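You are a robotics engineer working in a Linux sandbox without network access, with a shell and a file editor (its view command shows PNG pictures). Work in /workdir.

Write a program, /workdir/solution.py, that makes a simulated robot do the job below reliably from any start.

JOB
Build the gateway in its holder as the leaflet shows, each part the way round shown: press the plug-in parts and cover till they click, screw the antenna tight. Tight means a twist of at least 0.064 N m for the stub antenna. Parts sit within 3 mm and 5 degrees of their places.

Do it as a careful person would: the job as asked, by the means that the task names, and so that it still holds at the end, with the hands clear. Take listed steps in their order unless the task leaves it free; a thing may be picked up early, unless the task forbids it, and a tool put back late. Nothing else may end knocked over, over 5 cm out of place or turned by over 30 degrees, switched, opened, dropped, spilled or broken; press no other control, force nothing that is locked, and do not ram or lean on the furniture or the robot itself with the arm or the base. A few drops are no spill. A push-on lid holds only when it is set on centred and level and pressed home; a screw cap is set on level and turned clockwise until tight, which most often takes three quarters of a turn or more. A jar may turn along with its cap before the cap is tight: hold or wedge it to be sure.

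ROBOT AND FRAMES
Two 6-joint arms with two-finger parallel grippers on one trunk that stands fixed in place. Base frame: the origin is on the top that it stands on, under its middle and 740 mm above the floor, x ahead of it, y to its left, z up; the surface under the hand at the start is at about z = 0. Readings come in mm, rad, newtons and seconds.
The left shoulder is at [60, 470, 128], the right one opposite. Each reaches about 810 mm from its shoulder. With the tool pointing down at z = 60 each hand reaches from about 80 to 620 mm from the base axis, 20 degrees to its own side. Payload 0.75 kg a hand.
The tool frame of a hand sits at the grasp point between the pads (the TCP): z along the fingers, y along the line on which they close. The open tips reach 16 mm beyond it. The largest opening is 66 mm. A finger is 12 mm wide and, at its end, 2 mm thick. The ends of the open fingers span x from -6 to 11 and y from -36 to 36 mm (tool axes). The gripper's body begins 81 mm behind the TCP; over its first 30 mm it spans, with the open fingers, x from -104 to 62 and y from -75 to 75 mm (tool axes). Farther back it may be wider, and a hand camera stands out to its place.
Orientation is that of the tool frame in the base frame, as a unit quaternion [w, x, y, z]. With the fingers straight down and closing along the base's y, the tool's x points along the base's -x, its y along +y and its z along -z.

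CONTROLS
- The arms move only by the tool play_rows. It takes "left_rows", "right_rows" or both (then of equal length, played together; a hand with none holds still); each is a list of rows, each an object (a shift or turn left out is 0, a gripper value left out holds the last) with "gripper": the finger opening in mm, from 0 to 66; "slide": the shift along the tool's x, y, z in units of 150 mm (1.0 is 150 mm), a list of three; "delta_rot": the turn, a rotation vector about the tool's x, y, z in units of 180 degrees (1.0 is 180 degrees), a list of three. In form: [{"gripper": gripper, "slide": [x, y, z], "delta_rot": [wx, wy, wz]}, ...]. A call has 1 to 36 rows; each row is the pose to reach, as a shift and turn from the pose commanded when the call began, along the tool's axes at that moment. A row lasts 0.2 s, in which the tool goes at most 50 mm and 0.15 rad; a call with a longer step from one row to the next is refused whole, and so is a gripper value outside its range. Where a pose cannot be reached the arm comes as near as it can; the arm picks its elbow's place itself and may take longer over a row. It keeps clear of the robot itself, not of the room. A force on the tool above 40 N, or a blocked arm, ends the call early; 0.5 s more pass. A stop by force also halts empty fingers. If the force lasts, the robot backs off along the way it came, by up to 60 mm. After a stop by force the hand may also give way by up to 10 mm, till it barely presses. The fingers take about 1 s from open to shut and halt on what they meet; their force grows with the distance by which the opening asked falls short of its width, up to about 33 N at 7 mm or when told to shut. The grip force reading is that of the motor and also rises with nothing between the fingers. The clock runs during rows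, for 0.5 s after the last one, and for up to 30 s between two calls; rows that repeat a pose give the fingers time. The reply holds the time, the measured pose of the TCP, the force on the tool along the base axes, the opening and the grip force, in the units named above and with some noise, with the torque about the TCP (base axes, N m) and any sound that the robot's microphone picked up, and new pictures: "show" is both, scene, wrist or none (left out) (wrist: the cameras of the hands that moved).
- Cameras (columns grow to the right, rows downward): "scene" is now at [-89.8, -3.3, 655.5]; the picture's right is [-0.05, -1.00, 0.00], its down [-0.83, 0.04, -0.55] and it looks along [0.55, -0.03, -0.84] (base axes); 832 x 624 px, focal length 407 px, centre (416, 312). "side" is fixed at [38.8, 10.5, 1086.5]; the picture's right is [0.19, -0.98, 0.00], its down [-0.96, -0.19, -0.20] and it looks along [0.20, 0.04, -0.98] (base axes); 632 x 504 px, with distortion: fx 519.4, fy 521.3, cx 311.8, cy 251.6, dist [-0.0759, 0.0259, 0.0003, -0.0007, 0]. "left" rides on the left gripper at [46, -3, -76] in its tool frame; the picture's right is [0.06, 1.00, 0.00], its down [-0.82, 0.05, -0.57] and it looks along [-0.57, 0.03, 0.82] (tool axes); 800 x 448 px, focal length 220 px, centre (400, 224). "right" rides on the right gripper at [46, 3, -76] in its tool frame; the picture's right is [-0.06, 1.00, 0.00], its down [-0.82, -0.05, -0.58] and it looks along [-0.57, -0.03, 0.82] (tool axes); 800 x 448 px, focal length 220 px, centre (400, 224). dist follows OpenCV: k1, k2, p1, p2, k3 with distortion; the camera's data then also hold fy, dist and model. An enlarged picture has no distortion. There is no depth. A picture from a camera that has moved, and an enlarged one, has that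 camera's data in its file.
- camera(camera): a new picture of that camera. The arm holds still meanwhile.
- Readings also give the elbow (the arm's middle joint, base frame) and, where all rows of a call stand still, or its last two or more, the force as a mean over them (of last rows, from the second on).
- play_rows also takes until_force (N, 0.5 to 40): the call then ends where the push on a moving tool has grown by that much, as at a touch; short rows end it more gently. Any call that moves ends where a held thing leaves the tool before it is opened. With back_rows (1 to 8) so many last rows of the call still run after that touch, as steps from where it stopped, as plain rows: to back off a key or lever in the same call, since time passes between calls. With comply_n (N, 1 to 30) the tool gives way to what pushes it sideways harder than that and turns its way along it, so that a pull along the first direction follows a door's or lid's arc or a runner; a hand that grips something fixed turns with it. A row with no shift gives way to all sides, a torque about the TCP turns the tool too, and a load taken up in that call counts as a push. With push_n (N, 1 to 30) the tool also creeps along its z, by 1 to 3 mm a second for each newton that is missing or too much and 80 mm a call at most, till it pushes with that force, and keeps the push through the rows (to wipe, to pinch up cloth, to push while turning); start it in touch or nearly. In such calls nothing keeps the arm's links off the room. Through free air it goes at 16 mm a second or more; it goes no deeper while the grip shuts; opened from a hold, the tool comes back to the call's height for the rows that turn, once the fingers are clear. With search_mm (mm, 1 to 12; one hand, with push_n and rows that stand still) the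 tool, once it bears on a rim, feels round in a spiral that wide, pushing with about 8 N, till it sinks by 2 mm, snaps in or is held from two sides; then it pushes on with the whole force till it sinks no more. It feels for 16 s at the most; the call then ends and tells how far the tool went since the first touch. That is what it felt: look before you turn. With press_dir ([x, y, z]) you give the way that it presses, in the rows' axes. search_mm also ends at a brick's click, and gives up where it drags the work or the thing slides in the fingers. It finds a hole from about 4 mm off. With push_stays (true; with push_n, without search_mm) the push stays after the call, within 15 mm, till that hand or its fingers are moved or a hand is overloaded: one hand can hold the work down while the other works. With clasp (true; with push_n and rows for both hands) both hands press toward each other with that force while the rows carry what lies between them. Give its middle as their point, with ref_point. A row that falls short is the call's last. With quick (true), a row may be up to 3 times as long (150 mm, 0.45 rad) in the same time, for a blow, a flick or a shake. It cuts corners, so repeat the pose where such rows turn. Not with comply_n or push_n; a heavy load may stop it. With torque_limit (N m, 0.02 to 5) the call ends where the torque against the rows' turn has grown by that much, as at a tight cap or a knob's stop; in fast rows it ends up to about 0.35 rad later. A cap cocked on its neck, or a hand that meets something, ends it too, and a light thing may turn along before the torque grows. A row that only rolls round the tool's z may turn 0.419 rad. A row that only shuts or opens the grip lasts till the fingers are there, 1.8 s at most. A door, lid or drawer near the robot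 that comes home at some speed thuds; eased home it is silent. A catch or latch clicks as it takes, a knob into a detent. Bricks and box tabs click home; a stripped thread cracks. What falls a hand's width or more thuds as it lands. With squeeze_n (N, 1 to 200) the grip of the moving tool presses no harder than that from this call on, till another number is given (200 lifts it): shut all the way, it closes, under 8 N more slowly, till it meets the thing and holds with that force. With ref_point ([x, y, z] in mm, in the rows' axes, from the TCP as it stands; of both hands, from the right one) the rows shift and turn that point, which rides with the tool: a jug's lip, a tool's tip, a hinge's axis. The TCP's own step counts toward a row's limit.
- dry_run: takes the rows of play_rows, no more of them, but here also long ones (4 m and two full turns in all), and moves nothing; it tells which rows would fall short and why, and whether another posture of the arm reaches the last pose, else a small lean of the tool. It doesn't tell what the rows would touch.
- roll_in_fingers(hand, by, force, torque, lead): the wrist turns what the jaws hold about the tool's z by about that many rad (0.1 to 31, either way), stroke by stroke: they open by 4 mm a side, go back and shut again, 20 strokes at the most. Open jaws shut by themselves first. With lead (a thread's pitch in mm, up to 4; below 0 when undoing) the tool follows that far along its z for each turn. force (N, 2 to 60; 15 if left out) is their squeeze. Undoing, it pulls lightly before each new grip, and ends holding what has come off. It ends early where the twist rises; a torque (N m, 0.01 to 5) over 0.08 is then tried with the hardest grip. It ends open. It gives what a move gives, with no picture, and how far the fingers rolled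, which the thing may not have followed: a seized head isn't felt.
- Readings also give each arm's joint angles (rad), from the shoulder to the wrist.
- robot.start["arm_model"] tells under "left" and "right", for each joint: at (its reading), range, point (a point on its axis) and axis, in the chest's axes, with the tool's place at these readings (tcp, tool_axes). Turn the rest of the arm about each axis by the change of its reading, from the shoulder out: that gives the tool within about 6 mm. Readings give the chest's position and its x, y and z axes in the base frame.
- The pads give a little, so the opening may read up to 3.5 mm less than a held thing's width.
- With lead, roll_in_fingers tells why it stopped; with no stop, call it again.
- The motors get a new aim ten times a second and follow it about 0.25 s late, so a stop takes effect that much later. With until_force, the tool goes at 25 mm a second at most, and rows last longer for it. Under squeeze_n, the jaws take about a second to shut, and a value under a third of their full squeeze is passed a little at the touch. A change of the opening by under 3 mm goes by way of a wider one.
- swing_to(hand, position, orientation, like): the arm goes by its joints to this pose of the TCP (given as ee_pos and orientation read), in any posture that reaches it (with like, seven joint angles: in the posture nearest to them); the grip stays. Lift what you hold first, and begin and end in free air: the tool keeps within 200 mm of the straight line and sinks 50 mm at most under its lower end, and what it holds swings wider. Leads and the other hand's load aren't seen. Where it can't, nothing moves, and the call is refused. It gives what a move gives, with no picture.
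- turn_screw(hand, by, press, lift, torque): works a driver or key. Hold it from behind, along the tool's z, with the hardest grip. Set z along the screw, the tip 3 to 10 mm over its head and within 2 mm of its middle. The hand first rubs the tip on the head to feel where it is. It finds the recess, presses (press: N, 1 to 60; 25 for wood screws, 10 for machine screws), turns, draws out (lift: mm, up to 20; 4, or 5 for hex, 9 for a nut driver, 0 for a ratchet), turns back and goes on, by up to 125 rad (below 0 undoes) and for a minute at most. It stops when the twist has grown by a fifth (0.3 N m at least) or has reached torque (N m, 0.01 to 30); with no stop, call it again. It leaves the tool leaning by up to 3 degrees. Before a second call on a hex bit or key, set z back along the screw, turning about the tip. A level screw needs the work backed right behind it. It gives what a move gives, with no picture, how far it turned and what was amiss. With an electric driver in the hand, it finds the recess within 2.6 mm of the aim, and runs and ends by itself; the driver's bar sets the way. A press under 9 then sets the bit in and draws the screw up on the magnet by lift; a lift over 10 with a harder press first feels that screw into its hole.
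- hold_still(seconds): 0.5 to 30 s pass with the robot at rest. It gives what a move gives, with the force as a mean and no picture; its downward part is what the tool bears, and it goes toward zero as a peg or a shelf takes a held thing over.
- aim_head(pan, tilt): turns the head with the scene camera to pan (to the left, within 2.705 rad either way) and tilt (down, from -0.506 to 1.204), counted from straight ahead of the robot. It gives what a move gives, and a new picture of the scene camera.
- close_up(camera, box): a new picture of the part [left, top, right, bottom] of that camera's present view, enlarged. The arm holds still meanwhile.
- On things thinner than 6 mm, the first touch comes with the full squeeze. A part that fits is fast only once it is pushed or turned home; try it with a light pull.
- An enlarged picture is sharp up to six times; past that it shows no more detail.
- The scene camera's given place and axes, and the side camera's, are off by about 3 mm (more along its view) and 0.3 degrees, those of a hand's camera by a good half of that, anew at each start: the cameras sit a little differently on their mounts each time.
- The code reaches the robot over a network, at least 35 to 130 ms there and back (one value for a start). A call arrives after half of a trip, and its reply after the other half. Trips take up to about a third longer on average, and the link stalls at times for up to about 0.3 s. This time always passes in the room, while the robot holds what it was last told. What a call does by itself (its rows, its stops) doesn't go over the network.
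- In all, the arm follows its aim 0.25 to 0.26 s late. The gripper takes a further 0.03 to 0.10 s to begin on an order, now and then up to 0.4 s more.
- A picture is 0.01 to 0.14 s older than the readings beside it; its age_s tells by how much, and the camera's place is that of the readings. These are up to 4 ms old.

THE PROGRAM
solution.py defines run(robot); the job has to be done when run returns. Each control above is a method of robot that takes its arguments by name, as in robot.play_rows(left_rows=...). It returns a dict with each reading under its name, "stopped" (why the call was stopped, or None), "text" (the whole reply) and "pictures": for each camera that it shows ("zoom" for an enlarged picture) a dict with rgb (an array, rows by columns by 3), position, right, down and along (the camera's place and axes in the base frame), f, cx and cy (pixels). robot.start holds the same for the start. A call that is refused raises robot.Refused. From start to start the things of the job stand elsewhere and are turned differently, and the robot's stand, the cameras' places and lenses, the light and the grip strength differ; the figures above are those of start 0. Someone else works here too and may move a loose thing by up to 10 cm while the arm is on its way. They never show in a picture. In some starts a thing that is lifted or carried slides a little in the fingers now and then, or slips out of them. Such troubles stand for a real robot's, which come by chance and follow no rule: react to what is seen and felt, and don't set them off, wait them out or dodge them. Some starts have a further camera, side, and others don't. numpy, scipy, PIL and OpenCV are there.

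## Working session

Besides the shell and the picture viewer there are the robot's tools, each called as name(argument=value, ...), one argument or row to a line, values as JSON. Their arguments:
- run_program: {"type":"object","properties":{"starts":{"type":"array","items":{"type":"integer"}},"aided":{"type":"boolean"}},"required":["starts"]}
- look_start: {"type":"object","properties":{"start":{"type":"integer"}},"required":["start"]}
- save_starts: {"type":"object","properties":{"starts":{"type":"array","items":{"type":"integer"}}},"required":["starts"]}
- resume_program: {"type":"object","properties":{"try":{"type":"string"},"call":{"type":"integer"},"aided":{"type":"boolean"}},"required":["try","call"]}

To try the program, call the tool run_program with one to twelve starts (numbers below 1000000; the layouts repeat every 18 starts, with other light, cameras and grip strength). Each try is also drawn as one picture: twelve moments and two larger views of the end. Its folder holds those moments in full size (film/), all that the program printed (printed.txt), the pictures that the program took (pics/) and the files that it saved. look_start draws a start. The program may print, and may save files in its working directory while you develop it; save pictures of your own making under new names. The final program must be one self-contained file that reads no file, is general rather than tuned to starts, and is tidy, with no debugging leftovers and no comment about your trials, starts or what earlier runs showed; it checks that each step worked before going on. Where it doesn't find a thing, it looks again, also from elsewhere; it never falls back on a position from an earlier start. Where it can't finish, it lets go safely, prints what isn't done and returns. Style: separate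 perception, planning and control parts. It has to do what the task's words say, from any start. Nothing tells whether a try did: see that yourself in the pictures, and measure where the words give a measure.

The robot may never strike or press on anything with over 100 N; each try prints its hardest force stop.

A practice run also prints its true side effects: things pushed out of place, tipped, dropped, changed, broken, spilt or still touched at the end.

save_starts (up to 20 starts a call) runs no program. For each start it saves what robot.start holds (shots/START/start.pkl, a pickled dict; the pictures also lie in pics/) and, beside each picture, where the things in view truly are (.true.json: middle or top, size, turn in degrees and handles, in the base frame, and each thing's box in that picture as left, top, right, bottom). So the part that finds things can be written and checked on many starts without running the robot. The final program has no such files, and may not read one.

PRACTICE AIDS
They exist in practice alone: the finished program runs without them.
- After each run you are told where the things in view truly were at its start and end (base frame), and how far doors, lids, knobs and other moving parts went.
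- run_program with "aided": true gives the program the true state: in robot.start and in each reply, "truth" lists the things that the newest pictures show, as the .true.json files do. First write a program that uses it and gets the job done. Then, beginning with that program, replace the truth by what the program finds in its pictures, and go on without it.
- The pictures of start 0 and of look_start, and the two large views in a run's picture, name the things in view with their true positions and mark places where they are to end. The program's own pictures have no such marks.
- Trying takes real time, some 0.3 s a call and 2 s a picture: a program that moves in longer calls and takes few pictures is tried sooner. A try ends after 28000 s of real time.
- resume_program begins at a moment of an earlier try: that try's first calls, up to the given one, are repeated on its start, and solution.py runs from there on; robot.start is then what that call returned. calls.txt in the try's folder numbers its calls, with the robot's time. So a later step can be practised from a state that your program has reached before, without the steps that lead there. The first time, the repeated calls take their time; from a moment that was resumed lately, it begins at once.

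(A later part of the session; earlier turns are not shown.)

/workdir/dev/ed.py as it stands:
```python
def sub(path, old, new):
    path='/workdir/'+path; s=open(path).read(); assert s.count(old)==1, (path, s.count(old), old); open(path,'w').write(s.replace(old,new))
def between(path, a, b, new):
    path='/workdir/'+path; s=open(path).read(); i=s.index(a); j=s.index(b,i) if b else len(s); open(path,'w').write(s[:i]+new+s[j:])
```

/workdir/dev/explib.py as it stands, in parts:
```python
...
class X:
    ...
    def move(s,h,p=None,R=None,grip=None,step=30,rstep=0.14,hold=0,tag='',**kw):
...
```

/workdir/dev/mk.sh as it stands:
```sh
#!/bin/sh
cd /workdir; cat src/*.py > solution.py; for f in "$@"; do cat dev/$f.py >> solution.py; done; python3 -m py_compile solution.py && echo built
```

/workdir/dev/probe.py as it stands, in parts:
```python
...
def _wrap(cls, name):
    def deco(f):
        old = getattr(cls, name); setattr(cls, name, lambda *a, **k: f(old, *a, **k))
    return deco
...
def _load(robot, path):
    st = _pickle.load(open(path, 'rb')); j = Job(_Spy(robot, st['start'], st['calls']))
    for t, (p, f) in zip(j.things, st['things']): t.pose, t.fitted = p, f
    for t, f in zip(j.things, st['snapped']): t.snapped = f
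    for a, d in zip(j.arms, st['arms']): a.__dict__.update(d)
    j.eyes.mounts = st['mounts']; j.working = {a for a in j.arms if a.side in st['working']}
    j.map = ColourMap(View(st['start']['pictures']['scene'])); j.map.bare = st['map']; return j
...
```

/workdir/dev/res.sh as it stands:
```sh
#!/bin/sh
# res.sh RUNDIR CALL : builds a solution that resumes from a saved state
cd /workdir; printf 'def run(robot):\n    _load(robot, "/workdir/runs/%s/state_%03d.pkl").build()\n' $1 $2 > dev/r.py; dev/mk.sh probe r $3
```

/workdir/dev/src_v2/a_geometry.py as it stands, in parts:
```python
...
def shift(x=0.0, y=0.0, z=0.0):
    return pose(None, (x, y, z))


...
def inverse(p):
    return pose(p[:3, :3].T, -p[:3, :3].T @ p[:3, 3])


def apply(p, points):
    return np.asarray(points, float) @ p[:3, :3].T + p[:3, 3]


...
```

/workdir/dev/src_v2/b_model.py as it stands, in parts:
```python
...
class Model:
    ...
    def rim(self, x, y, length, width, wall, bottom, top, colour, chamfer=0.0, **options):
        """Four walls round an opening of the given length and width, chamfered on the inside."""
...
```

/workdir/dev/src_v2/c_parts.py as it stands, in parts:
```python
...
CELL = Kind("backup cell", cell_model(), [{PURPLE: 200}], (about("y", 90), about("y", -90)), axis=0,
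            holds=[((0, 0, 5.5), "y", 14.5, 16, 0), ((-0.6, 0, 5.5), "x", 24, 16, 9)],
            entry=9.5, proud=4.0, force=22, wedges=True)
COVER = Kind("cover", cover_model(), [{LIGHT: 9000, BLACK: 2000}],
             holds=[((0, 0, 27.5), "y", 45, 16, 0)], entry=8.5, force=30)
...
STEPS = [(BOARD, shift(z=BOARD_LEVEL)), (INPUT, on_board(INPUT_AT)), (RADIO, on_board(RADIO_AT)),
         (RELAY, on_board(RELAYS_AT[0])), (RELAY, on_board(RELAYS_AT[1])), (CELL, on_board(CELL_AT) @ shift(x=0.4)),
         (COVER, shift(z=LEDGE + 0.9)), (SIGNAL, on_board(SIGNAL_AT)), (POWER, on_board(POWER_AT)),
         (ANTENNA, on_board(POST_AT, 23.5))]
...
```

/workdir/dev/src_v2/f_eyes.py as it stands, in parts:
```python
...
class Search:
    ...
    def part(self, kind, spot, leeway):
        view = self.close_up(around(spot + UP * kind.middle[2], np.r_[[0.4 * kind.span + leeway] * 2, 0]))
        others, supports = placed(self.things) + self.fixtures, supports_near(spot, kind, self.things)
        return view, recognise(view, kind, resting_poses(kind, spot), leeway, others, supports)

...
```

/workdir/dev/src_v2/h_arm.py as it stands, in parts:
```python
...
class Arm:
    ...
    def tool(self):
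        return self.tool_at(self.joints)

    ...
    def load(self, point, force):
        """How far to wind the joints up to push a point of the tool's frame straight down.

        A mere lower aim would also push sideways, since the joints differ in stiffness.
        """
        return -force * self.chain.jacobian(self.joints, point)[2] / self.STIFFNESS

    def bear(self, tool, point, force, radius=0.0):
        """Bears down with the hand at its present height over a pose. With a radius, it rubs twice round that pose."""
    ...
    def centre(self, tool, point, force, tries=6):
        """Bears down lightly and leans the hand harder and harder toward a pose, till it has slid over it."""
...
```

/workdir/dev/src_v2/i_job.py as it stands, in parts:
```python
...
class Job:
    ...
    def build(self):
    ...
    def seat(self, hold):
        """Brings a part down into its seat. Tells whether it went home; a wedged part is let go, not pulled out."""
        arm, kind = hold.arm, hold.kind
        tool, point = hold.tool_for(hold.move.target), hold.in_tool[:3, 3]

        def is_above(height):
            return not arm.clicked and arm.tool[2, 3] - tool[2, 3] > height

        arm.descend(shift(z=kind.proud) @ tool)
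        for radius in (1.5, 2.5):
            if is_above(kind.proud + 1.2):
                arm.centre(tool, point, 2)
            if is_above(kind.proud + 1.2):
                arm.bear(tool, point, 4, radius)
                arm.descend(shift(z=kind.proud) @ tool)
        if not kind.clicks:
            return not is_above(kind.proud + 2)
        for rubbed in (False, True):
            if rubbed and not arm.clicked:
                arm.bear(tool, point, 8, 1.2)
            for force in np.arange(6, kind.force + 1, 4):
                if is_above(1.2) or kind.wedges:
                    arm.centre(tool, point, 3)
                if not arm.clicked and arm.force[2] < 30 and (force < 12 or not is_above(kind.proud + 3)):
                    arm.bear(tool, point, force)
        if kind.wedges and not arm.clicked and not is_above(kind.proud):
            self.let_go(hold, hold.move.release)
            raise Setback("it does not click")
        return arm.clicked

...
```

```bash
cd /workdir; cat > /tmp/c1.py <<'E'
import pickle,glob,sys,numpy as np
sys.path.insert(0,'/workdir/dev'); import solution_v2 as S
for f in sorted(glob.glob('runs/0[345]*/rec.pkl')):
    try: rec=pickle.load(open(f,'rb'))
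    except Exception as e: continue
    for a,b in zip(rec,rec[1:]):
        if a['name']=='lyingbackup cell' or a['name'].replace(' ','')=='lyingbackupcell':
            H=b['things'][1][0]; c=b['things'][7][0]
            if c is None: continue
            L=S.inverse(H@S.STEPS[5][1])@c
            m=S.apply(L,S.CELL.middle)-S.CELL.middle
            if np.linalg.norm(m)<8: print(f[5:20],a['n'],np.round(m,1),'plus end up by %.1f deg'%np.degrees(np.arcsin(L[2,0])),'yaw %.1f'%np.degrees(np.arcsin(L[1,0])))
E
python3 /tmp/c1.py; grep -a -c "cell: it does not click" runs/0[45]*/printed.txt | grep -v ":0"
```

```text
031_start3/rec. 57 [-3.2 -0.1  2.8] plus end up by -0.6 deg yaw -0.3
031_start3/rec. 67 [-3.1  0.1  5.4] plus end up by 0.1 deg yaw -0.7
035_start1/rec. 9 [ 3.5 -0.2  2.8] plus end up by 2.3 deg yaw 0.4
051_start2023/r 57 [ 1.5 -0.   3.9] plus end up by 2.2 deg yaw -0.2
051_start2027/r 54 [ 2.  -0.1  4.7] plus end up by 0.9 deg yaw 0.1
054_start3012/r 47 [ 1.1 -0.2  6.8] plus end up by 3.6 deg yaw -0.6
054_start3012/r 51 [ 1.9 -0.6  4.9] plus end up by 7.2 deg yaw -0.2
054_start3012/r 55 [ 0.1 -0.2  2.6] plus end up by 0.4 deg yaw -0.2
055_start2027/r 58 [ 1.5 -0.1  1.3] plus end up by 5.7 deg yaw 0.1
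055_start2027/r 62 [ 1.1 -0.1  1.9] plus end up by 8.9 deg yaw 0.2
055_start2027/r 66 [ 0.6 -0.3  0.5] plus end up by 6.9 deg yaw 0.7
runs/050_start2023/printed.txt:1
runs/050_start2024/printed.txt:1
runs/051_start2023/printed.txt:1
runs/051_start2027/printed.txt:1
runs/054_start3012/printed.txt:1
runs/055_start2027/printed.txt:3
runs/056_start2030/printed.txt:3
runs/056_start2033/printed.txt:1
runs/056_start2034/printed.txt:1
runs/056_start2037/printed.txt:4
```

```bash
cd /workdir; grep -a -B1 "CHECK backup cell True" runs/0{4,5}*/printed.txt | grep -a again | sed -E 's/runs\/([^\/]*)\/.*again o[0-9]+ /\1 /' | cut -c1-75
```

```text
040_start4 0.82 [0.0 1.4 0.7][-0.3 -0.1 -0.2] TRUE-est [1.0 -0.6 -0.9] yaw 
041_start5 0.83 [-0.3 1.3 0.6][1.9 0.5 -0.5] TRUE-est [-0.8 -0.3 0.1] yaw -
042_start11 0.77 [-0.2 -0.8 0.4][-0.8 0.6 0.1] TRUE-est [-0.9 -0.5 -0.6] ya
042_start7 0.76 [-0.3 0.8 -0.6][0.5 -0.8 0.4] TRUE-est [-0.6 -1.0 1.3] yaw 
046_start1014 0.77 [-0.1 -1.2 0.1][-2.7 -0.0 -0.1] TRUE-est [0.1 -0.4 -0.3]
046_start1016 0.84 [0.2 0.6 -1.7][-0.8 -3.6 0.3] TRUE-est [1.3 -1.9 1.5] ya
046_start1023 0.89 [-0.3 -0.7 -0.1][-1.3 1.5 0.1] TRUE-est [0.1 -0.7 -0.2] 
047_start1017 0.81 [0.1 -1.0 1.1][-1.1 -0.3 -0.1] TRUE-est [-0.1 -0.3 -1.3]
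047_start1018 0.81 [-0.3 0.6 -0.3][0.2 0.2 -0.1] TRUE-est [-0.7 -0.8 1.0] y
047_start1020 0.85 [-0.3 1.2 0.4][1.2 0.6 -0.2] TRUE-est [-0.8 -0.2 0.3] ya
048_start1021 0.81 [-0.1 -1.2 0.8][-1.8 -0.6 0.0] TRUE-est [1.2 -0.2 -1.0] 
048_start1022 0.82 [-0.2 -1.2 -0.4][-1.7 -0.2 0.1] TRUE-est [-0.8 -0.2 0.2]
048_start1024 0.82 [0.3 -1.2 1.1][-0.7 -1.9 -0.1] TRUE-est [-0.0 -0.1 -1.4]
048_start1025 0.79 [-0.1 -1.1 0.4][-1.7 -0.9 0.1] TRUE-est [0.2 0.7 -0.6] y
051_start2023 0.84 [-0.4 0.2 -0.9][-0.9 1.1 -0.2] TRUE-est [1.2 -1.4 0.6] y
051_start2027 0.84 [-0.3 0.0 -0.0][-0.6 0.6 -0.1] TRUE-est [0.2 0.7 -0.2] y
052_start3006 0.78 [-0.2 0.4 -0.6][-1.3 0.2 0.0] TRUE-est [-0.8 0.2 0.4] ya
052_start3007 0.79 [0.0 -0.3 -0.0][1.3 -1.9 -0.1] TRUE-est [-0.8 -1.7 0.8] 
053_start3010 0.84 [0.0 -1.0 1.0][-2.4 -1.8 -0.0] TRUE-est [-0.8 -0.5 -0.2]
054_start3012 0.85 [0.7 -0.1 0.5][0.0 -6.9 -0.3] TRUE-est [0.2 -0.1 0.3] ya
054_start3018 0.87 [-0.1 0.9 0.0][0.2 0.3 -0.6] TRUE-est [-0.9 -1.0 0.7] ya
054_start3019 0.84 [-0.1 -1.6 0.5][-2.7 0.3 0.1] TRUE-est [-0.9 0.1 -0.7] y
055_start2020 0.79 [-0.3 0.5 1.6][-0.6 0.8 -0.0] TRUE-est [0.2 -0.8 -0.8] y
055_start2024 0.79 [-0.3 -1.2 1.5][-3.6 1.0 0.1] TRUE-est [0.2 0.5 -1.7] ya
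055_start2027 0.89 [-0.2 0.1 -0.1][0.2 -0.7 -0.4] TRUE-est [-0.7 -0.2 0.9] 
```

```bash
cd /workdir; for r in 051_start2023 051_start2027 054_start3012; do echo "== $r"; awk '/plan backup cell/{f=1} /CHECK backup cell True/{f=0} f' runs/$r/printed.txt | grep -a -E "plan|held|fixed|gripped|descend|centre|Setback|bear (6|22|8)" | cut -c1-105 | head -24; done
```

```text
== 051_start2023
281.4 plan backup cell [491 -313 3] right w14 open30 tilt10 STAGE[175 70 -0] cost 7.9 2.0s
290.8 plan backup cell [491 -313 3] right w14 open30 tilt10 STAGE[175 70 -0] cost 8.1 1.9s
302.0  gripped off by [0.5 0.0 3.7] gap 12.2
309.2  held o048 0.89 [0.0 0.1 -0.3][-0.9 0.3 0.3] gap 12.2 TRUE-est [1.0 0.6 1.2] yaw 29.0 tilt 1 foot 2
319.6  descend [1.4 0.6 -0.9][0.2 -0.1 -0.5] aim -7.5 F [-0.4 1.0 10.6] -
323.8 plan backup cell [177 71 -1] left w14 open30 tilt0 seat cost 1.7 0.4s
334.3 plan backup cell [176 68 -1] left w14 open30 tilt0 seat cost 1.7 0.4s
343.0  gripped off by [-1.0 0.0 0.3] gap 13.3
350.5  held o051 0.86 [0.2 0.1 -0.5][-0.4 0.1 -0.1] gap 13.3 TRUE-est [1.0 -1.2 1.0] yaw -90.0 tilt 4 foo
350.5  fixed o052 0.64 n208 [-0.1 -0.8 0.1][0.3 -0.0 0.0] doubt [0.39 0.40]
353.5  held o053 0.79 [-0.2 0.0 0.4][0.9 0.0 -0.0] gap 13.3 TRUE-est [1.2 -2.3 0.4] yaw -90.0 tilt 4 foot
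353.5  fixed o054 0.63 n215 [-0.4 0.3 0.1][-0.4 0.1 -0.0] doubt [0.27 0.28]
362.3  descend [-0.2 -1.1 0.2][-0.2 -0.1 -0.2] aim -2.0 F [0.2 -1.4 6.0] -
363.4  centre x1 [-0.3 -0.0 4.3][-0.1 0.1 0.1] F [5.4 -8.9 0.3] -
364.3  bear 6 r0.0 [-0.4 0.3 3.4][-0.1 0.2 0.1] F [0.0 0.5 9.2] -
367.2  centre x2 [0.0 0.3 1.5][0.3 0.2 -0.0] F [-5.3 7.8 6.3] -
370.1  bear 22 r0.0 [-0.1 -0.1 0.8][0.0 0.2 0.1] F [4.4 -5.2 29.3] -
374.5  bear 8 r1.2 [-0.4 0.2 1.1][-0.0 0.1 0.2] F [-1.1 2.5 13.5] -
375.5  bear 6 r0.0 [-0.4 0.2 1.1][-0.0 0.1 0.2] F [-0.5 1.1 10.8] -
379.4  bear 22 r0.0 [-0.5 0.0 0.8][-0.1 0.2 0.2] F [2.3 -2.2 29.5] -
Setback with the backup cell: it does not click
390.7 plan backup cell [358 93 28] left w14 open24 tilt0 seat cost 1.7 0.4s
400.2  fixed o055 0.73 n494 [1.8 -1.4 0.6][0.6 0.8 0.2] doubt [0.21 0.23]
404.5  fixed o056 0.60 n197 [-0.6 0.8 -0.7][0.1 -0.7 -0.2] doubt [0.45 0.45]
== 051_start2027
311.7 plan backup cell [428 13 -1] left w14 open30 tilt10 seat cost 4.5 0.3s
323.6 plan backup cell [429 13 0] left w14 open30 tilt10 seat cost 4.9 0.3s
333.6  gripped off by [-1.7 0.0 -1.9] gap 13.2
339.6  held o048 0.86 [0.5 -0.0 0.1][0.2 0.1 -0.4] gap 13.2 TRUE-est [-1.6 -2.1 0.6] yaw -90.0 tilt 1 foo
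339.6  fixed o049 0.63 n190 [1.4 0.2 -0.3][-0.7 0.9 0.0] doubt [0.46 0.46]
343.9  held o050 0.79 [-0.0 0.0 0.1][0.3 0.0 -0.2] gap 13.2 TRUE-est [0.1 -1.2 -0.6] yaw -90.0 tilt 1 foo
343.9  fixed o051 0.68 n215 [-0.0 -0.6 0.9][-0.1 -0.1 -0.1] doubt [0.27 0.29]
352.5  descend [-0.4 -1.0 0.4][-0.2 -0.1 0.1] aim -2.0 F [0.6 -1.2 6.2] -
353.5  centre x1 [-0.5 -0.1 4.2][-0.2 -0.1 -0.1] F [5.5 -9.0 0.7] -
354.5  bear 6 r0.0 [-0.4 0.2 3.6][-0.2 -0.2 0.3] F [-2.6 3.6 9.3] -
358.5  bear 22 r0.0 [-0.4 -0.3 3.5][-0.2 -0.2 0.3] F [-1.4 0.0 27.7] -
362.9  bear 8 r1.2 [-0.2 -0.6 3.5][-0.2 -0.0 0.2] F [-1.8 2.8 12.7] -
363.9  bear 6 r0.0 [-0.2 -0.5 3.5][-0.1 -0.1 0.2] F [-0.2 0.2 10.1] -
367.9  bear 22 r0.0 [-0.0 -0.6 3.5][-0.2 -0.2 0.1] F [-3.4 3.7 28.7] -
Setback with the backup cell: it does not click
379.6 plan backup cell [308 143 28] left w14 open24 tilt0 seat cost 1.7 0.4s
389.0  fixed o052 0.76 n516 [-0.1 2.1 -0.5][0.2 -0.6 0.3] doubt [0.20 0.22]
393.3  fixed o053 0.60 n185 [0.5 -1.3 -0.1][0.2 0.8 -0.3] doubt [0.45 0.45]
393.3 plan backup cell [310 144 25] left w14 open24 tilt0 seat cost 3.7 0.4s
402.4  gripped off by [1.1 0.0 -0.8] gap 13.2
405.0  descend [-0.6 -1.4 1.2][-0.3 -0.2 0.1] aim -2.0 F [-1.7 0.7 1.5] -
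410.0  centre x5 [-0.2 -0.6 5.0][-0.2 -0.0 -0.3] F [5.6 -10.4 -0.4] -
410.9  bear 6 r0.0 [-0.5 -0.1 4.4][-0.1 -0.1 -0.1] F [-1.6 2.1 8.2] -
412.9  centre x1 [-0.3 -0.0 3.1][0.4 0.3 -0.0] F [-5.9 7.2 4.8] -
== 054_start3012
284.1 plan backup cell [426 -163 -0] right w14 open30 tilt0 seat cost 2.0 0.3s
289.7 plan backup cell [427 -162 -1] right w14 open30 tilt0 seat cost 2.1 0.3s
298.8  gripped off by [0.7 0.0 -1.1] gap 13.3
Setback with the backup cell: the part left the tool
314.0 plan backup cell [358 -3 27] left w14 open24 tilt10 seat cost 2.4 0.3s
323.3  fixed o046 0.64 n198 [-0.2 0.5 0.4][0.1 -0.1 0.1] doubt [0.47 0.52]
323.3 plan backup cell [360 -4 27] left w14 open30 tilt0 seat cost 2.9 0.3s
Setback with the backup cell: the fingers do not hold it as planned
341.6 plan backup cell [356 -4 29] right w14 open24 tilt10 seat cost 2.6 0.4s
350.7  fixed o049 0.78 n526 [1.1 1.1 0.5][-0.2 0.7 0.0] doubt [0.19 0.20]
353.8  fixed o050 0.61 n172 [-0.2 -0.2 -0.9][0.3 0.1 -0.0] doubt [0.53 0.50]
353.8 plan backup cell [360 -6 25] right w14 open28 tilt10 seat cost 4.3 0.3s
363.5  gripped off by [-2.0 0.0 -1.1] gap 12.9
364.9  descend [-0.1 -1.1 0.4][-0.0 -0.1 -0.2] aim -2.0 F [5.7 9.3 0.7] -
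366.9  centre x2 [-0.0 -0.4 4.3][-0.4 0.0 -0.0] F [-6.8 -11.9 6.2] -
368.0  bear 6 r0.0 [-0.2 -0.3 3.8][-0.2 -0.1 0.0] F [1.6 2.4 11.3] -
371.8  bear 22 r0.0 [-0.2 -0.5 3.5][0.1 -0.0 0.1] F [5.7 7.6 29.0] -
376.4  bear 8 r1.2 [-1.2 -1.6 3.8][-0.2 0.2 0.2] F [1.2 2.2 15.8] -
378.4  centre x2 [-0.0 -0.1 3.7][-0.5 0.3 -0.1] F [-8.6 -12.1 4.6] -
379.4  bear 6 r0.0 [0.0 -0.0 3.7][-0.0 -0.1 0.1] F [3.1 4.5 12.6] -
383.3  bear 22 r0.0 [-0.1 -0.3 3.6][0.1 0.0 0.0] F [4.3 5.3 28.4] -
Setback with the backup cell: it does not click
394.4 plan backup cell [355 -2 29] left w14 open22 tilt0 seat cost 2.9 0.3s
403.6  fixed o053 0.71 n361 [1.9 0.3 0.8][-0.4 0.7 -0.2] doubt [0.30 0.28]
```

```bash
cd /workdir; for r in runs/0{46,47,48,52,53,54,55}*/; do awk '/plan backup cell/{f=1} /CHECK backup cell True/{f=0} f' $r/printed.txt | grep -a " click$" | head -1 | cut -c7-60; done | awk '{print $1,$2}' | sort | uniq -c
python3 - <<'E'
import sys; sys.path.insert(0,'dev')
from ed import sub
old=open('src/i_job.py').read()
a=old.index("        for rubbed in (False, True):"); b=old.index("        if kind.wedges and not arm.clicked and not is_above")
new='''        if kind.wedges:
            for hardest, along in itertools.product((kind.force - 8, kind.force), (0, -1.5, 1.5)):
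                press(shift(*hold.move.target[:3, kind.axis] * along) @ tool, hardest)
        else:
            press(tool, kind.force)
            if not arm.clicked:
                arm.bear(tool, point, 8, 1.2)
            press(tool, kind.force)
'''
s=old[:a]+new+old[b:]
s=s.replace('''            return not arm.clicked and arm.tool[2, 3] - tool[2, 3] > height

''','''            return not arm.clicked and arm.tool[2, 3] - tool[2, 3] > height

        def press(over, hardest):
            for force in np.arange(6, hardest + 1, 4):
                if is_above(1.2) or kind.wedges:
                    arm.centre(over, point, 3)
                if not arm.clicked and arm.force[2] < 30 and (force < 12 or not is_above(kind.proud + 3)):
                    arm.bear(over, point, force)

''')
s=s.replace('''        """Brings a part down into its seat. Tells whether it went home; a wedged part is let go, not pulled out."""''','''        """Brings a part down into its seat, and tells whether it went home.

        A part that wedges is also tried a little way along its axis, since an end may catch on the socket's rim.
        If it stays wedged, it is let go rather than pulled out.
        """''')
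open('src/i_job.py','w').write(s)
E
cat > dev/x14.py <<'E'


class _Done(BaseException): pass
@_wrap(Job, 'advance')
def _(old, s, part):
    if part.kind is COVER: raise _Done
    return old(s, part)
_run2 = run
def run(robot):
    try: _run2(robot)
    except _Done: print('CELL DONE')
E
for r in 051_start2023 051_start2027 054_start3012 055_start2027; do echo $r $(grep -a -B1 "plan backup cell" runs/$r/printed.txt | grep -a STATE | awk '{print $3}'); done; dev/res.sh 055_start2027 625 x14
```

```text
     12 bear 10
      4 bear 14
      1 bear 18
      2 k with
051_start2023 366 465 531
051_start2027 603 650
054_start3012 224 247 267 307
055_start2027 625 676 710 746
built
```

resume_program(
  try="055_start2027",
  call=625,
  aided=true,
)

```text
start 2027: the program ran to its end; ended at 386 s after 34 calls; force stops 0; side effects: none; picture: runs/057_start2027/film.png
truly, at the start (base frame, mm): main board middle [83.0, 231.0, 16.0], turned -139.0 degrees; radio module middle [27.0, -103.0, 7.0], turned 132.0 degrees; input module middle [338.0, -367.0, 7.0], turned -98.0 degrees; relay middle [494.0, -240.0, 8.0], turned -87.0 degrees; relay middle [271.0, -344.0, 8.0], turned -162.0 degrees; backup cell middle [427.0, 12.0, 7.0], turned 144.0 degrees; gateway cover middle [367.0, 408.0, 19.0], turned -123.0 degrees; signal terminal middle [429.0, -50.0, 13.0], turned 3.0 degrees; power terminal middle [230.0, -116.0, 19.0], turned 97.0 degrees; stub antenna middle [348.0, -228.0, 35.0], turned -92.0 degrees; gateway housing middle [279.0, 100.0, 16.0], turned -90.0 degrees; kitting mat middle [275.0, -151.0, 8.0], turned -92.0 degrees; gateway leaflet middle [605.0, 43.0, 133.0], turned -88.0 degrees
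truly, at the end (base frame, mm): main board middle [279.0, 100.0, 33.0], turned -90.0 degrees; radio module middle [276.0, 147.0, 27.0], turned -90.0 degrees; input module middle [276.0, 53.0, 27.0], turned -90.0 degrees; relay middle [308.0, 108.0, 28.0], turned -90.0 degrees; relay middle [308.0, 72.0, 28.0], turned 91.0 degrees; backup cell middle [308.0, 145.0, 27.0], turned -90.0 degrees; gateway cover middle [367.0, 408.0, 19.0], turned -123.0 degrees; signal terminal middle [429.0, -50.0, 13.0], turned 3.0 degrees; power terminal middle [230.0, -116.0, 19.0], turned 97.0 degrees; stub antenna middle [348.0, -228.0, 35.0], turned -92.0 degrees; gateway housing middle [278.0, 100.0, 16.0], turned -90.0 degrees; kitting mat middle [275.0, -151.0, 8.0], turned -92.0 degrees; gateway leaflet middle [605.0, 43.0, 133.0], turned -88.0 degrees
333.6 STATE 625
333.6 plan backup cell [428 13 -1] left w14 open30 tilt10 seat cost 4.3 0.3s
345.1  lying o001 [1.8 -0.6 0.4] turn 1 lean 1.4 low -1.2
345.1 plan backup cell [429 13 -1] left w14 open30 tilt10 seat cost 4.9 0.3s
349.2  settle x1 [-0.8 1.2 -1.1][0.2 0.3 0.2]
349.2  again o002 0.89 [-0.0 -0.2 0.7][-1.7 1.2 0.1] 
352.9  settle x2 [-0.3 0.1 0.3][0.0 0.3 -0.0]
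355.9  settle x1 [-0.2 -0.3 0.9][0.1 0.1 -0.4]
357.9  gripped off by [-0.9 0.0 0.3] gap 13.2
364.2  held o003 0.87 [0.1 -0.0 0.0][-0.0 -0.4 -0.4] gap 13.2 TRUE-est [-2.3 -1.6 1.2] yaw -90.0 tilt 2 foot 57.0
364.2  fixed o004 0.66 n190 [1.0 -0.2 0.4][-0.4 0.6 -0.0] doubt [0.48 0.45]
367.1  settle x1 [-0.3 -1.3 -0.2][-0.4 -0.2 -0.1]
367.1  held o005 0.79 [-0.1 -0.1 0.2][1.5 -0.1 -0.3] gap 13.2 TRUE-est [-0.7 -1.9 0.6] yaw -90.0 tilt 1 foot 34.0
367.1  fixed o006 0.71 n216 [-0.5 -0.4 0.2][0.1 -0.1 0.1] doubt [0.28 0.30]
369.3  settle x1 [0.0 -0.4 0.2][-0.3 -0.1 -0.1]
374.4  descend [0.2 -0.2 0.4][0.1 0.2 0.2] aim -2.0 F [-1.2 0.4 7.2] -
375.4  bear 6 r0.0 [0.4 0.0 3.0][-0.0 0.1 0.0] F [2.2 -2.4 10.4] -
376.4  bear 10 r0.0 [0.4 0.1 1.9][-0.0 0.1 0.3] F [1.8 -0.9 13.5] -
377.4  bear 14 r0.0 [0.4 0.3 1.3][-0.0 -0.1 0.2] F [2.2 -2.3 18.8] -
378.4  centre x1 [0.1 1.2 1.1][-0.3 -0.2 0.2] F [4.2 -8.0 1.0] -
379.5  bear 6 r0.0 [0.1 1.5 1.2][-0.2 -0.1 0.5] F [-1.7 2.6 10.1] -
379.5   text: heard: snap
380.5  bear 10 r0.0 [-0.2 2.3 -1.2][0.2 0.1 0.5] F [0.8 -1.4 11.0] click
384.6  fixed o007 0.63 n203 [0.1 1.8 -0.2][-0.7 0.2 0.1] doubt [0.43 0.43]
384.6  again o008 0.79 [-0.2 -0.1 -0.0][-0.7 -0.1 0.1] TRUE-est [-0.8 -0.1 -0.2] yaw -90.0 tilt 1 foot 20.0
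384.6 CHECK backup cell True TRUE-est [-1.0 -0.2 -0.2] yaw -90.0 tilt 1 foot 20.0
CELL DONE
```

```bash
cd /workdir; cat > dev/r2.py <<'E'


def run(robot):
    paths = ['/workdir/runs/%s/state_%03d.pkl' % c for c in [('051_start2023', 465), ('051_start2027', 603), ('051_start2027', 650), ('054_start3012', 267), ('054_start3012', 247), ('055_start2027', 710)]]
    def when(p): return max(a['reply']['time_s'] for a in _pickle.load(open(p, 'rb'))['arms'])
    _load(robot, min(paths, key=lambda p: abs(when(p) - robot.start['time_s']))).build()
_old_say = _say
def _say(*a):
    if not str(a[0]).startswith((' settle', ' lying', ' fixed', ' again', 'SURVEY')): _old_say(*a)
E
dev/mk.sh probe r2 x14
```

```text
built
```

resume_program(
  try="051_start2023",
  call=465,
  aided=true,
)

```text
start 2023: the program ran to its end; ended at 370 s after 47 calls; force stops 0; side effects: none; picture: runs/058_start2023/film.png
truly, at the start (base frame, mm): main board middle [111.0, 204.0, 16.0], turned -41.0 degrees; radio module middle [129.0, -96.0, 7.0], turned -142.0 degrees; input module middle [253.0, -130.0, 11.0], turned 51.0 degrees; relay middle [249.0, 45.0, 7.0], turned 107.0 degrees; relay middle [225.0, -344.0, 8.0], turned 45.0 degrees; backup cell middle [489.0, -313.0, 11.0], turned 5.0 degrees; gateway cover middle [399.0, 411.0, 19.0], turned -126.0 degrees; signal terminal middle [497.0, -261.0, 6.0], turned -179.0 degrees; power terminal middle [472.0, -109.0, 19.0], turned -117.0 degrees; stub antenna middle [450.0, -290.0, 35.0], turned -90.0 degrees; gateway housing middle [329.0, 50.0, 16.0], turned -90.0 degrees; gateway leaflet middle [647.0, -11.0, 133.0], turned -81.0 degrees; kitting mat middle [375.0, -215.0, 8.0], turned -90.0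 degrees
truly, at the end (base frame, mm): main board middle [331.0, 49.0, 33.0], turned -90.0 degrees; radio module middle [327.0, 96.0, 27.0], turned -90.0 degrees; input module middle [327.0, 2.0, 27.0], turned -90.0 degrees; relay middle [360.0, 57.0, 28.0], turned 90.0 degrees; relay middle [360.0, 21.0, 28.0], turned -90.0 degrees; backup cell middle [360.0, 94.0, 27.0], turned -90.0 degrees; gateway cover middle [399.0, 411.0, 19.0], turned -126.0 degrees; signal terminal middle [497.0, -261.0, 6.0], turned -179.0 degrees; power terminal middle [472.0, -109.0, 19.0], turned -117.0 degrees; stub antenna middle [450.0, -290.0, 35.0], turned -90.0 degrees; gateway housing middle [329.0, 50.0, 16.0], turned -90.0 degrees; gateway leaflet middle [647.0, -11.0, 133.0], turned -81.0 degrees; kitting mat middle [375.0, -215.0, 8.0], turned -90.0 degrees
323.8 STATE 465
323.8 plan backup cell [177 71 -1] left w14 open30 tilt0 seat cost 1.7 0.6s
334.9 plan backup cell [176 68 -2] left w14 open30 tilt0 seat cost 1.7 0.5s
343.5  gripped off by [-0.2 0.0 -1.0] gap 13.3
351.1  held o003 0.85 [-0.1 0.1 -0.1][-0.2 0.1 0.1] gap 13.3 TRUE-est [1.4 -1.1 0.7] yaw -90.0 tilt 1 foot 58.0
354.3  held o005 0.81 [-0.2 -0.0 0.4][0.8 -0.1 -0.2] gap 13.3 TRUE-est [0.3 -1.3 0.4] yaw -90.0 tilt 2 foot 33.0
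361.5  descend [-0.0 -0.0 0.1][0.0 0.2 0.2] aim -2.0 F [-0.1 -0.3 5.6] -
362.6  bear 6 r0.0 [-0.3 -0.4 2.6][-0.1 0.0 0.1] F [3.6 -2.8 10.0] -
363.8  bear 10 r0.0 [-0.1 0.3 2.0][-0.1 -0.0 0.1] F [-1.4 0.5 12.3] -
363.8   text: heard: snap
364.8  bear 14 r0.0 [-0.6 1.3 -2.2][0.4 0.5 0.2] F [-0.6 0.7 16.3] click
368.9 CHECK backup cell True TRUE-est [1.0 -1.2 -0.2] yaw -90.0 tilt 0 foot 20.0
CELL DONE
```

resume_program(
  try="051_start2027",
  call=650,
  aided=true,
)

```text
start 2027: the program ran to its end; ended at 549 s after 142 calls; force stops 0; side effects: none; picture: runs/059_start2027/film.png
truly, at the start (base frame, mm): main board middle [83.0, 231.0, 16.0], turned -139.0 degrees; radio module middle [27.0, -103.0, 7.0], turned 132.0 degrees; input module middle [338.0, -367.0, 7.0], turned -98.0 degrees; relay middle [494.0, -240.0, 8.0], turned -87.0 degrees; relay middle [271.0, -344.0, 8.0], turned -162.0 degrees; backup cell middle [427.0, 12.0, 7.0], turned 144.0 degrees; gateway cover middle [367.0, 408.0, 19.0], turned -123.0 degrees; signal terminal middle [429.0, -50.0, 13.0], turned 3.0 degrees; power terminal middle [230.0, -116.0, 19.0], turned 97.0 degrees; stub antenna middle [348.0, -228.0, 35.0], turned -92.0 degrees; gateway housing middle [279.0, 100.0, 16.0], turned -90.0 degrees; kitting mat middle [275.0, -151.0, 8.0], turned -92.0 degrees; gateway leaflet middle [605.0, 43.0, 133.0], turned -88.0 degrees
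truly, at the end (base frame, mm): main board middle [281.0, 101.0, 33.0], turned -90.0 degrees; radio module middle [277.0, 148.0, 27.0], turned -90.0 degrees; input module middle [277.0, 54.0, 27.0], turned -90.0 degrees; relay middle [309.0, 109.0, 28.0], turned -90.0 degrees; relay middle [310.0, 73.0, 28.0], turned 91.0 degrees; backup cell middle [309.0, 146.0, 28.0], turned -90.0 degrees; gateway cover middle [367.0, 408.0, 19.0], turned -123.0 degrees; signal terminal middle [429.0, -50.0, 13.0], turned 3.0 degrees; power terminal middle [230.0, -116.0, 19.0], turned 97.0 degrees; stub antenna middle [348.0, -228.0, 35.0], turned -92.0 degrees; gateway housing middle [279.0, 100.0, 16.0], turned -90.0 degrees; gateway leaflet middle [605.0, 43.0, 133.0], turned -88.0 degrees; kitting mat middle [275.0, -151.0, 8.0], turned -92.0 degrees
0.3 -0.1] F [0.1 -1.4 18.8] -
440.3  centre x2 [-0.1 -0.1 1.7][0.0 0.1 0.1] F [-4.8 5.8 5.3] -
441.3  bear 6 r0.0 [-0.2 -0.1 1.7][-0.1 0.2 -0.1] F [0.3 0.6 8.8] -
442.3  bear 10 r0.0 [-0.2 -0.1 1.6][-0.1 0.2 -0.1] F [-0.1 0.5 12.1] -
443.3  bear 14 r0.0 [-0.3 -0.0 1.6][-0.1 0.2 -0.1] F [-0.1 0.3 16.7] -
444.2  bear 18 r0.0 [-0.3 0.1 1.5][-0.1 0.2 -0.1] F [2.6 -2.4 20.1] -
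445.2  bear 22 r0.0 [-0.4 -0.0 0.9][-0.0 0.3 -0.1] F [1.3 -0.1 21.9] -
451.2  centre x6 [-0.8 0.7 0.7][-0.3 0.2 -0.7] F [-2.6 -3.8 0.3] -
452.2  bear 6 r0.0 [-0.7 1.0 0.6][-0.2 0.3 -0.3] F [-1.0 1.8 8.0] -
458.2  centre x6 [-0.3 1.1 0.6][-0.2 0.1 -0.6] F [3.9 -8.6 0.7] -
459.1  bear 10 r0.0 [-0.4 1.3 0.5][-0.2 0.1 -0.4] F [-0.8 0.6 13.4] -
460.1  bear 14 r0.0 [-0.4 1.3 0.3][-0.1 0.2 -0.1] F [3.1 -1.3 19.2] -
461.1  bear 18 r0.0 [-0.5 1.3 0.3][-0.1 0.2 -0.1] F [1.6 -2.1 22.3] -
462.1  bear 22 r0.0 [-0.5 1.3 -0.7][-0.0 0.3 -0.3] F [1.1 -1.6 22.7] -
468.1  centre x6 [0.1 -0.8 -0.9][0.8 0.7 0.4] F [-8.0 15.8 10.0] -
469.1  bear 6 r0.0 [0.1 -0.9 -0.9][0.2 0.3 0.2] F [1.5 0.2 14.0] -
470.1  bear 10 r0.0 [-0.0 -0.9 -0.9][0.1 0.2 0.1] F [1.2 -1.2 14.7] -
471.3  bear 14 r0.0 [-0.1 -0.9 -1.0][-0.0 0.2 -0.1] F [1.2 -1.0 17.1] -
472.2  bear 18 r0.0 [-0.1 -0.9 -0.9][-0.1 0.2 -0.1] F [0.1 0.8 21.8] -
473.2  bear 22 r0.0 [-0.2 -0.8 -0.9][-0.1 0.2 -0.1] F [-0.3 1.5 22.9] -
Setback with the backup cell: it does not click
485.2 STATE 742
485.2 plan backup cell [308 142 25] left w14 open20 tilt10 seat cost 3.0 0.4s
499.0 plan backup cell [310 143 22] left w14 open20 tilt0 seat cost 4.3 0.4s
508.5  gripped off by [0.2 0.0 -0.3] gap 13.2
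508.5  descend [-1.1 0.4 -3.9][-9.9 0.7 -0.2] aim -4.0 F [1.1 -0.6 -0.2] -
514.5  centre x6 [-1.2 -1.4 1.6][-0.5 0.3 -0.9] F [-1.0 -6.5 2.4] -
515.5  bear 6 r0.0 [-1.1 -1.0 1.6][-0.5 0.1 -0.1] F [-1.6 1.5 9.3] -
521.5  centre x6 [-1.1 -1.1 1.7][-0.5 0.3 -0.9] F [-4.4 -1.2 0.3] -
522.5  bear 10 r0.0 [-1.1 -0.6 1.5][-0.4 0.3 -0.2] F [-1.6 2.1 13.8] -
528.5  centre x6 [-1.0 -0.8 1.5][-0.2 0.4 -0.9] F [-0.3 -5.5 3.4] -
529.5  bear 14 r0.0 [-1.0 -0.6 1.5][-0.3 0.2 -0.1] F [1.0 -1.7 19.5] -
535.4  centre x6 [-1.7 -0.6 1.5][-0.7 0.1 -1.0] F [4.0 -13.3 -1.6] -
536.4  bear 6 r0.0 [-1.8 -0.4 1.2][-0.5 0.1 -0.1] F [-1.1 0.1 8.6] -
542.4  centre x6 [-1.1 -0.1 0.9][-0.8 -0.2 -0.9] F [3.1 -13.2 -1.5] -
542.4   text: heard: snap
543.4  bear 10 r0.0 [-1.2 0.9 -1.0][-0.4 0.1 -0.1] F [1.2 -1.0 12.0] click
547.3 CHECK backup cell True TRUE-est [0.0 0.8 0.8] yaw -90.0 tilt 2 foot 20.0
CELL DONE
```

resume_program(
  try="054_start3012",
  call=267,
  aided=true,
)

```text
start 3012: the program ran to its end; ended at 377 s after 21 calls; force stops 0; side effects: none; picture: runs/060_start3012/film.png
truly, at the start (base frame, mm): main board middle [178.0, 285.0, 16.0], turned 75.0 degrees; radio module middle [477.0, -143.0, 7.0], turned -97.0 degrees; input module middle [431.0, -377.0, 15.0], turned 146.0 degrees; relay middle [58.0, -340.0, 8.0], turned -16.0 degrees; relay middle [303.0, -166.0, 12.0], turned 79.0 degrees; backup cell middle [425.0, -165.0, 7.0], turned 155.0 degrees; gateway cover middle [336.0, 205.0, 19.0], turned -3.0 degrees; signal terminal middle [277.0, -216.0, 13.0], turned -122.0 degrees; power terminal middle [238.0, -156.0, 13.0], turned -68.0 degrees; stub antenna middle [426.0, -436.0, 35.0], turned -88.0 degrees; gateway housing middle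 [329.0, -50.0, 16.0], turned -90.0 degrees; gateway leaflet middle [646.0, -59.0, 133.0], turned -101.0 degrees; kitting mat middle [348.0, -364.0, 8.0], turned -88.0 degrees
truly, at the end (base frame, mm): main board middle [330.0, -49.0, 33.0], turned -90.0 degrees; radio module middle [327.0, -2.0, 27.0], turned -90.0 degrees; input module middle [327.0, -96.0, 27.0], turned -90.0 degrees; relay middle [359.0, -77.0, 28.0], turned 90.0 degrees; relay middle [359.0, -41.0, 28.0], turned 90.0 degrees; backup cell middle [359.0, -4.0, 27.0], turned -90.0 degrees; gateway cover middle [336.0, 205.0, 19.0], turned -3.0 degrees; signal terminal middle [277.0, -216.0, 13.0], turned -122.0 degrees; power terminal middle [238.0, -156.0, 13.0], turned -68.0 degrees; stub antenna middle [426.0, -436.0, 35.0], turned -88.0 degrees; gateway housing middle [329.0, -50.0, 16.0], turned -90.0 degrees; gateway leaflet middle [646.0, -59.0, 133.0], turned -101.0 degrees; kitting mat middle [348.0, -364.0, 8.0], turned -88.0 degrees
341.6 STATE 267
341.6 plan backup cell [356 -4 29] left w14 open22 tilt0 seat cost 2.2 0.5s
355.6 plan backup cell [359 -1 20] left w14 open20 tilt0 seat cost 5.8 0.4s
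367.2  gripped off by [1.3 0.0 -1.2] gap 12.9
368.6  descend [-0.2 -1.0 -0.9][-0.3 0.1 -0.3] aim -2.0 F [-8.2 12.6 1.0] -
369.6  centre x1 [-0.2 -0.6 3.0][-0.3 -0.3 -0.3] F [8.3 -13.1 0.3] -
370.6  bear 6 r0.0 [-0.4 -0.3 2.1][-0.3 -0.3 -0.3] F [0.1 -0.4 8.5] -
370.6   text: heard: snap
371.5  bear 10 r0.0 [-0.7 0.5 -0.2][-0.0 -0.1 -0.3] F [-2.6 3.7 12.6] click
375.6 CHECK backup cell True TRUE-est [0.0 0.8 -0.2] yaw -90.0 tilt 4 foot 19.0
CELL DONE
```

resume_program(
  try="055_start2027",
  call=710,
  aided=true,
)

```text
start 2027: the program ran to its end; ended at 495 s after 29 calls; force stops 0; side effects: none; picture: runs/061_start2027/film.png
truly, at the start (base frame, mm): main board middle [83.0, 231.0, 16.0], turned -139.0 degrees; radio module middle [27.0, -103.0, 7.0], turned 132.0 degrees; input module middle [338.0, -367.0, 7.0], turned -98.0 degrees; relay middle [494.0, -240.0, 8.0], turned -87.0 degrees; relay middle [271.0, -344.0, 8.0], turned -162.0 degrees; backup cell middle [427.0, 12.0, 7.0], turned 144.0 degrees; gateway cover middle [367.0, 408.0, 19.0], turned -123.0 degrees; signal terminal middle [429.0, -50.0, 13.0], turned 3.0 degrees; power terminal middle [230.0, -116.0, 19.0], turned 97.0 degrees; stub antenna middle [348.0, -228.0, 35.0], turned -92.0 degrees; gateway housing middle [279.0, 100.0, 16.0], turned -90.0 degrees; kitting mat middle [275.0, -151.0, 8.0], turned -92.0 degrees; gateway leaflet middle [605.0, 43.0, 133.0], turned -88.0 degrees
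truly, at the end (base frame, mm): main board middle [280.0, 100.0, 33.0], turned -90.0 degrees; radio module middle [276.0, 147.0, 27.0], turned -90.0 degrees; input module middle [276.0, 53.0, 27.0], turned -90.0 degrees; relay middle [309.0, 108.0, 28.0], turned -89.0 degrees; relay middle [309.0, 72.0, 28.0], turned 91.0 degrees; backup cell middle [309.0, 145.0, 28.0], turned -90.0 degrees; gateway cover middle [367.0, 408.0, 19.0], turned -123.0 degrees; signal terminal middle [429.0, -50.0, 13.0], turned 3.0 degrees; power terminal middle [230.0, -116.0, 19.0], turned 97.0 degrees; stub antenna middle [348.0, -228.0, 35.0], turned -92.0 degrees; gateway housing middle [279.0, 100.0, 16.0], turned -90.0 degrees; gateway leaflet middle [605.0, 43.0, 133.0], turned -88.0 degrees; kitting mat middle [275.0, -151.0, 8.0], turned -92.0 degrees
454.4 STATE 710
454.4 plan backup cell [305 143 28] left w14 open20 tilt0 seat cost 1.8 0.5s
467.0 plan backup cell [310 143 21] left w14 open20 tilt0 seat cost 3.5 0.4s
475.9  gripped off by [0.7 0.0 -0.8] gap 13.2
475.9  descend [0.0 1.1 -3.2][-8.6 -0.2 0.1] aim -3.3 F [1.8 -2.0 0.0] -
476.9  centre x1 [0.3 -0.6 1.6][-0.5 -0.2 0.3] F [-3.4 3.7 2.9] -
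478.0  bear 6 r0.0 [0.2 -0.5 1.5][-0.1 0.1 0.1] F [1.1 -0.7 12.1] -
479.0  bear 10 r0.0 [0.2 -0.4 1.2][-0.1 0.1 0.1] F [1.8 -0.8 15.2] -
480.0  bear 14 r0.0 [0.2 -0.3 0.6][-0.1 -0.1 0.1] F [0.4 -1.2 18.7] -
485.9  centre x6 [-0.2 0.7 1.3][-0.9 -0.4 -0.6] F [5.5 -14.1 -1.4] -
486.9  bear 6 r0.0 [-0.1 1.0 0.6][-0.3 -0.1 -0.2] F [-0.9 0.9 8.3] -
487.9  bear 10 r0.0 [-0.0 1.2 0.4][-0.1 -0.1 -0.2] F [-1.1 1.9 14.8] -
488.9  bear 14 r0.0 [0.1 1.1 -0.1][-0.1 -0.1 -0.2] F [1.1 -1.8 18.3] -
488.9   text: heard: snap
489.9  centre x1 [0.5 -0.2 -0.7][0.5 0.2 0.1] F [-3.0 7.4 5.5] click
494.0 CHECK backup cell True TRUE-est [0.0 -0.2 0.8] yaw -90.0 tilt 3 foot 20.0
CELL DONE
```

```bash
cd /workdir; head -36 runs/059_start2027/printed.txt | cut -c1-110; sed -n '/def seat/,/def finish/p' src/i_job.py
```

```text
379.6 STATE 650
379.6 plan backup cell [308 143 28] left w14 open24 tilt0 seat cost 1.7 0.5s
393.2 plan backup cell [310 143 25] left w14 open24 tilt10 seat cost 3.6 0.4s
403.7  gripped off by [0.2 0.0 -0.2] gap 13.0
406.3  descend [-0.3 -1.5 1.0][-0.4 0.0 -0.1] aim -2.0 F [-1.7 2.4 7.2] -
409.3  centre x3 [-0.4 -0.3 5.3][0.3 0.4 -0.2] F [-6.7 5.3 4.5] -
410.3  bear 6 r0.0 [-0.2 -0.4 3.8][-0.1 0.3 -0.1] F [2.3 -2.4 11.6] -
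411.3  bear 10 r0.0 [-0.3 -0.4 3.3][-0.1 0.2 -0.1] F [-1.7 0.6 13.6] -
412.4  bear 14 r0.0 [-0.3 0.0 1.4][0.1 0.4 0.0] F [2.5 -1.0 16.7] -
418.3  centre x6 [-1.1 0.2 2.1][-0.6 -0.0 -1.0] F [0.0 -9.0 0.6] -
419.3  bear 6 r0.0 [-1.3 0.6 1.8][-0.4 0.2 -0.5] F [-0.4 1.9 7.3] -
425.3  centre x6 [-0.8 0.6 1.8][-0.3 0.2 -0.7] F [3.5 -11.7 0.2] -
426.4  bear 10 r0.0 [-0.9 0.8 1.7][-0.2 0.2 -0.1] F [2.5 -2.7 12.2] -
428.4  centre x2 [-0.2 0.9 1.6][-0.1 0.0 0.1] F [0.9 -3.9 0.3] -
429.4  bear 14 r0.0 [-0.3 1.2 1.4][-0.1 0.2 -0.3] F [0.2 -0.4 16.3] -
435.3  centre x6 [-0.2 -0.9 1.5][0.9 0.7 0.2] F [-8.1 14.9 9.9] -
436.3  bear 6 r0.0 [-0.2 -1.0 1.3][0.3 0.4 -0.1] F [2.5 -1.7 12.4] -
437.3  bear 10 r0.0 [-0.3 -0.9 1.4][0.0 0.3 -0.1] F [1.1 -0.6 14.2] -
438.3  bear 14 r0.0 [-0.3 -0.9 1.4][0.0 0.3 -0.1] F [0.1 -1.4 18.8] -
440.3  centre x2 [-0.1 -0.1 1.7][0.0 0.1 0.1] F [-4.8 5.8 5.3] -
441.3  bear 6 r0.0 [-0.2 -0.1 1.7][-0.1 0.2 -0.1] F [0.3 0.6 8.8] -
442.3  bear 10 r0.0 [-0.2 -0.1 1.6][-0.1 0.2 -0.1] F [-0.1 0.5 12.1] -
443.3  bear 14 r0.0 [-0.3 -0.0 1.6][-0.1 0.2 -0.1] F [-0.1 0.3 16.7] -
444.2  bear 18 r0.0 [-0.3 0.1 1.5][-0.1 0.2 -0.1] F [2.6 -2.4 20.1] -
445.2  bear 22 r0.0 [-0.4 -0.0 0.9][-0.0 0.3 -0.1] F [1.3 -0.1 21.9] -
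451.2  centre x6 [-0.8 0.7 0.7][-0.3 0.2 -0.7] F [-2.6 -3.8 0.3] -
452.2  bear 6 r0.0 [-0.7 1.0 0.6][-0.2 0.3 -0.3] F [-1.0 1.8 8.0] -
458.2  centre x6 [-0.3 1.1 0.6][-0.2 0.1 -0.6] F [3.9 -8.6 0.7] -
459.1  bear 10 r0.0 [-0.4 1.3 0.5][-0.2 0.1 -0.4] F [-0.8 0.6 13.4] -
460.1  bear 14 r0.0 [-0.4 1.3 0.3][-0.1 0.2 -0.1] F [3.1 -1.3 19.2] -
461.1  bear 18 r0.0 [-0.5 1.3 0.3][-0.1 0.2 -0.1] F [1.6 -2.1 22.3] -
462.1  bear 22 r0.0 [-0.5 1.3 -0.7][-0.0 0.3 -0.3] F [1.1 -1.6 22.7] -
468.1  centre x6 [0.1 -0.8 -0.9][0.8 0.7 0.4] F [-8.0 15.8 10.0] -
469.1  bear 6 r0.0 [0.1 -0.9 -0.9][0.2 0.3 0.2] F [1.5 0.2 14.0] -
470.1  bear 10 r0.0 [-0.0 -0.9 -0.9][0.1 0.2 0.1] F [1.2 -1.2 14.7] -
471.3  bear 14 r0.0 [-0.1 -0.9 -1.0][-0.0 0.2 -0.1] F [1.2 -1.0 17.1] -
    def seat(self, hold):
        """Brings a part down into its seat, and tells whether it went home.

        A part that wedges is also tried a little way along its axis, since an end may catch on the socket's rim.
        If it stays wedged, it is let go rather than pulled out.
        """
        arm, kind = hold.arm, hold.kind
        tool, point = hold.tool_for(hold.move.target), hold.in_tool[:3, 3]

        def is_above(height):
            return not arm.clicked and arm.tool[2, 3] - tool[2, 3] > height

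        def press(over, hardest):
            for force in np.arange(6, hardest + 1, 4):
                if is_above(1.2) or kind.wedges:
                    arm.centre(over, point, 3)
                if not arm.clicked and arm.force[2] < 30 and (force < 12 or not is_above(kind.proud + 3)):
                    arm.bear(over, point, force)

        arm.descend(shift(z=kind.proud) @ tool)
        for radius in (1.5, 2.5):
            if is_above(kind.proud + 1.2):
                arm.centre(tool, point, 2)
            if is_above(kind.proud + 1.2):
                arm.bear(tool, point, 4, radius)
                arm.descend(shift(z=kind.proud) @ tool)
        if not kind.clicks:
            return not is_above(kind.proud + 2)
        if kind.wedges:
            for hardest, along in itertools.product((kind.force - 8, kind.force), (0, -1.5, 1.5)):
                press(shift(*hold.move.target[:3, kind.axis] * along) @ tool, hardest)
        else:
            press(tool, kind.force)
            if not arm.clicked:
                arm.bear(tool, point, 8, 1.2)
            press(tool, kind.force)
        if kind.wedges and not arm.clicked and not is_above(kind.proud):
            self.let_go(hold, hold.move.release)
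            raise Setback("it does not click")
        return arm.clicked

    def finish(self, hold):
```

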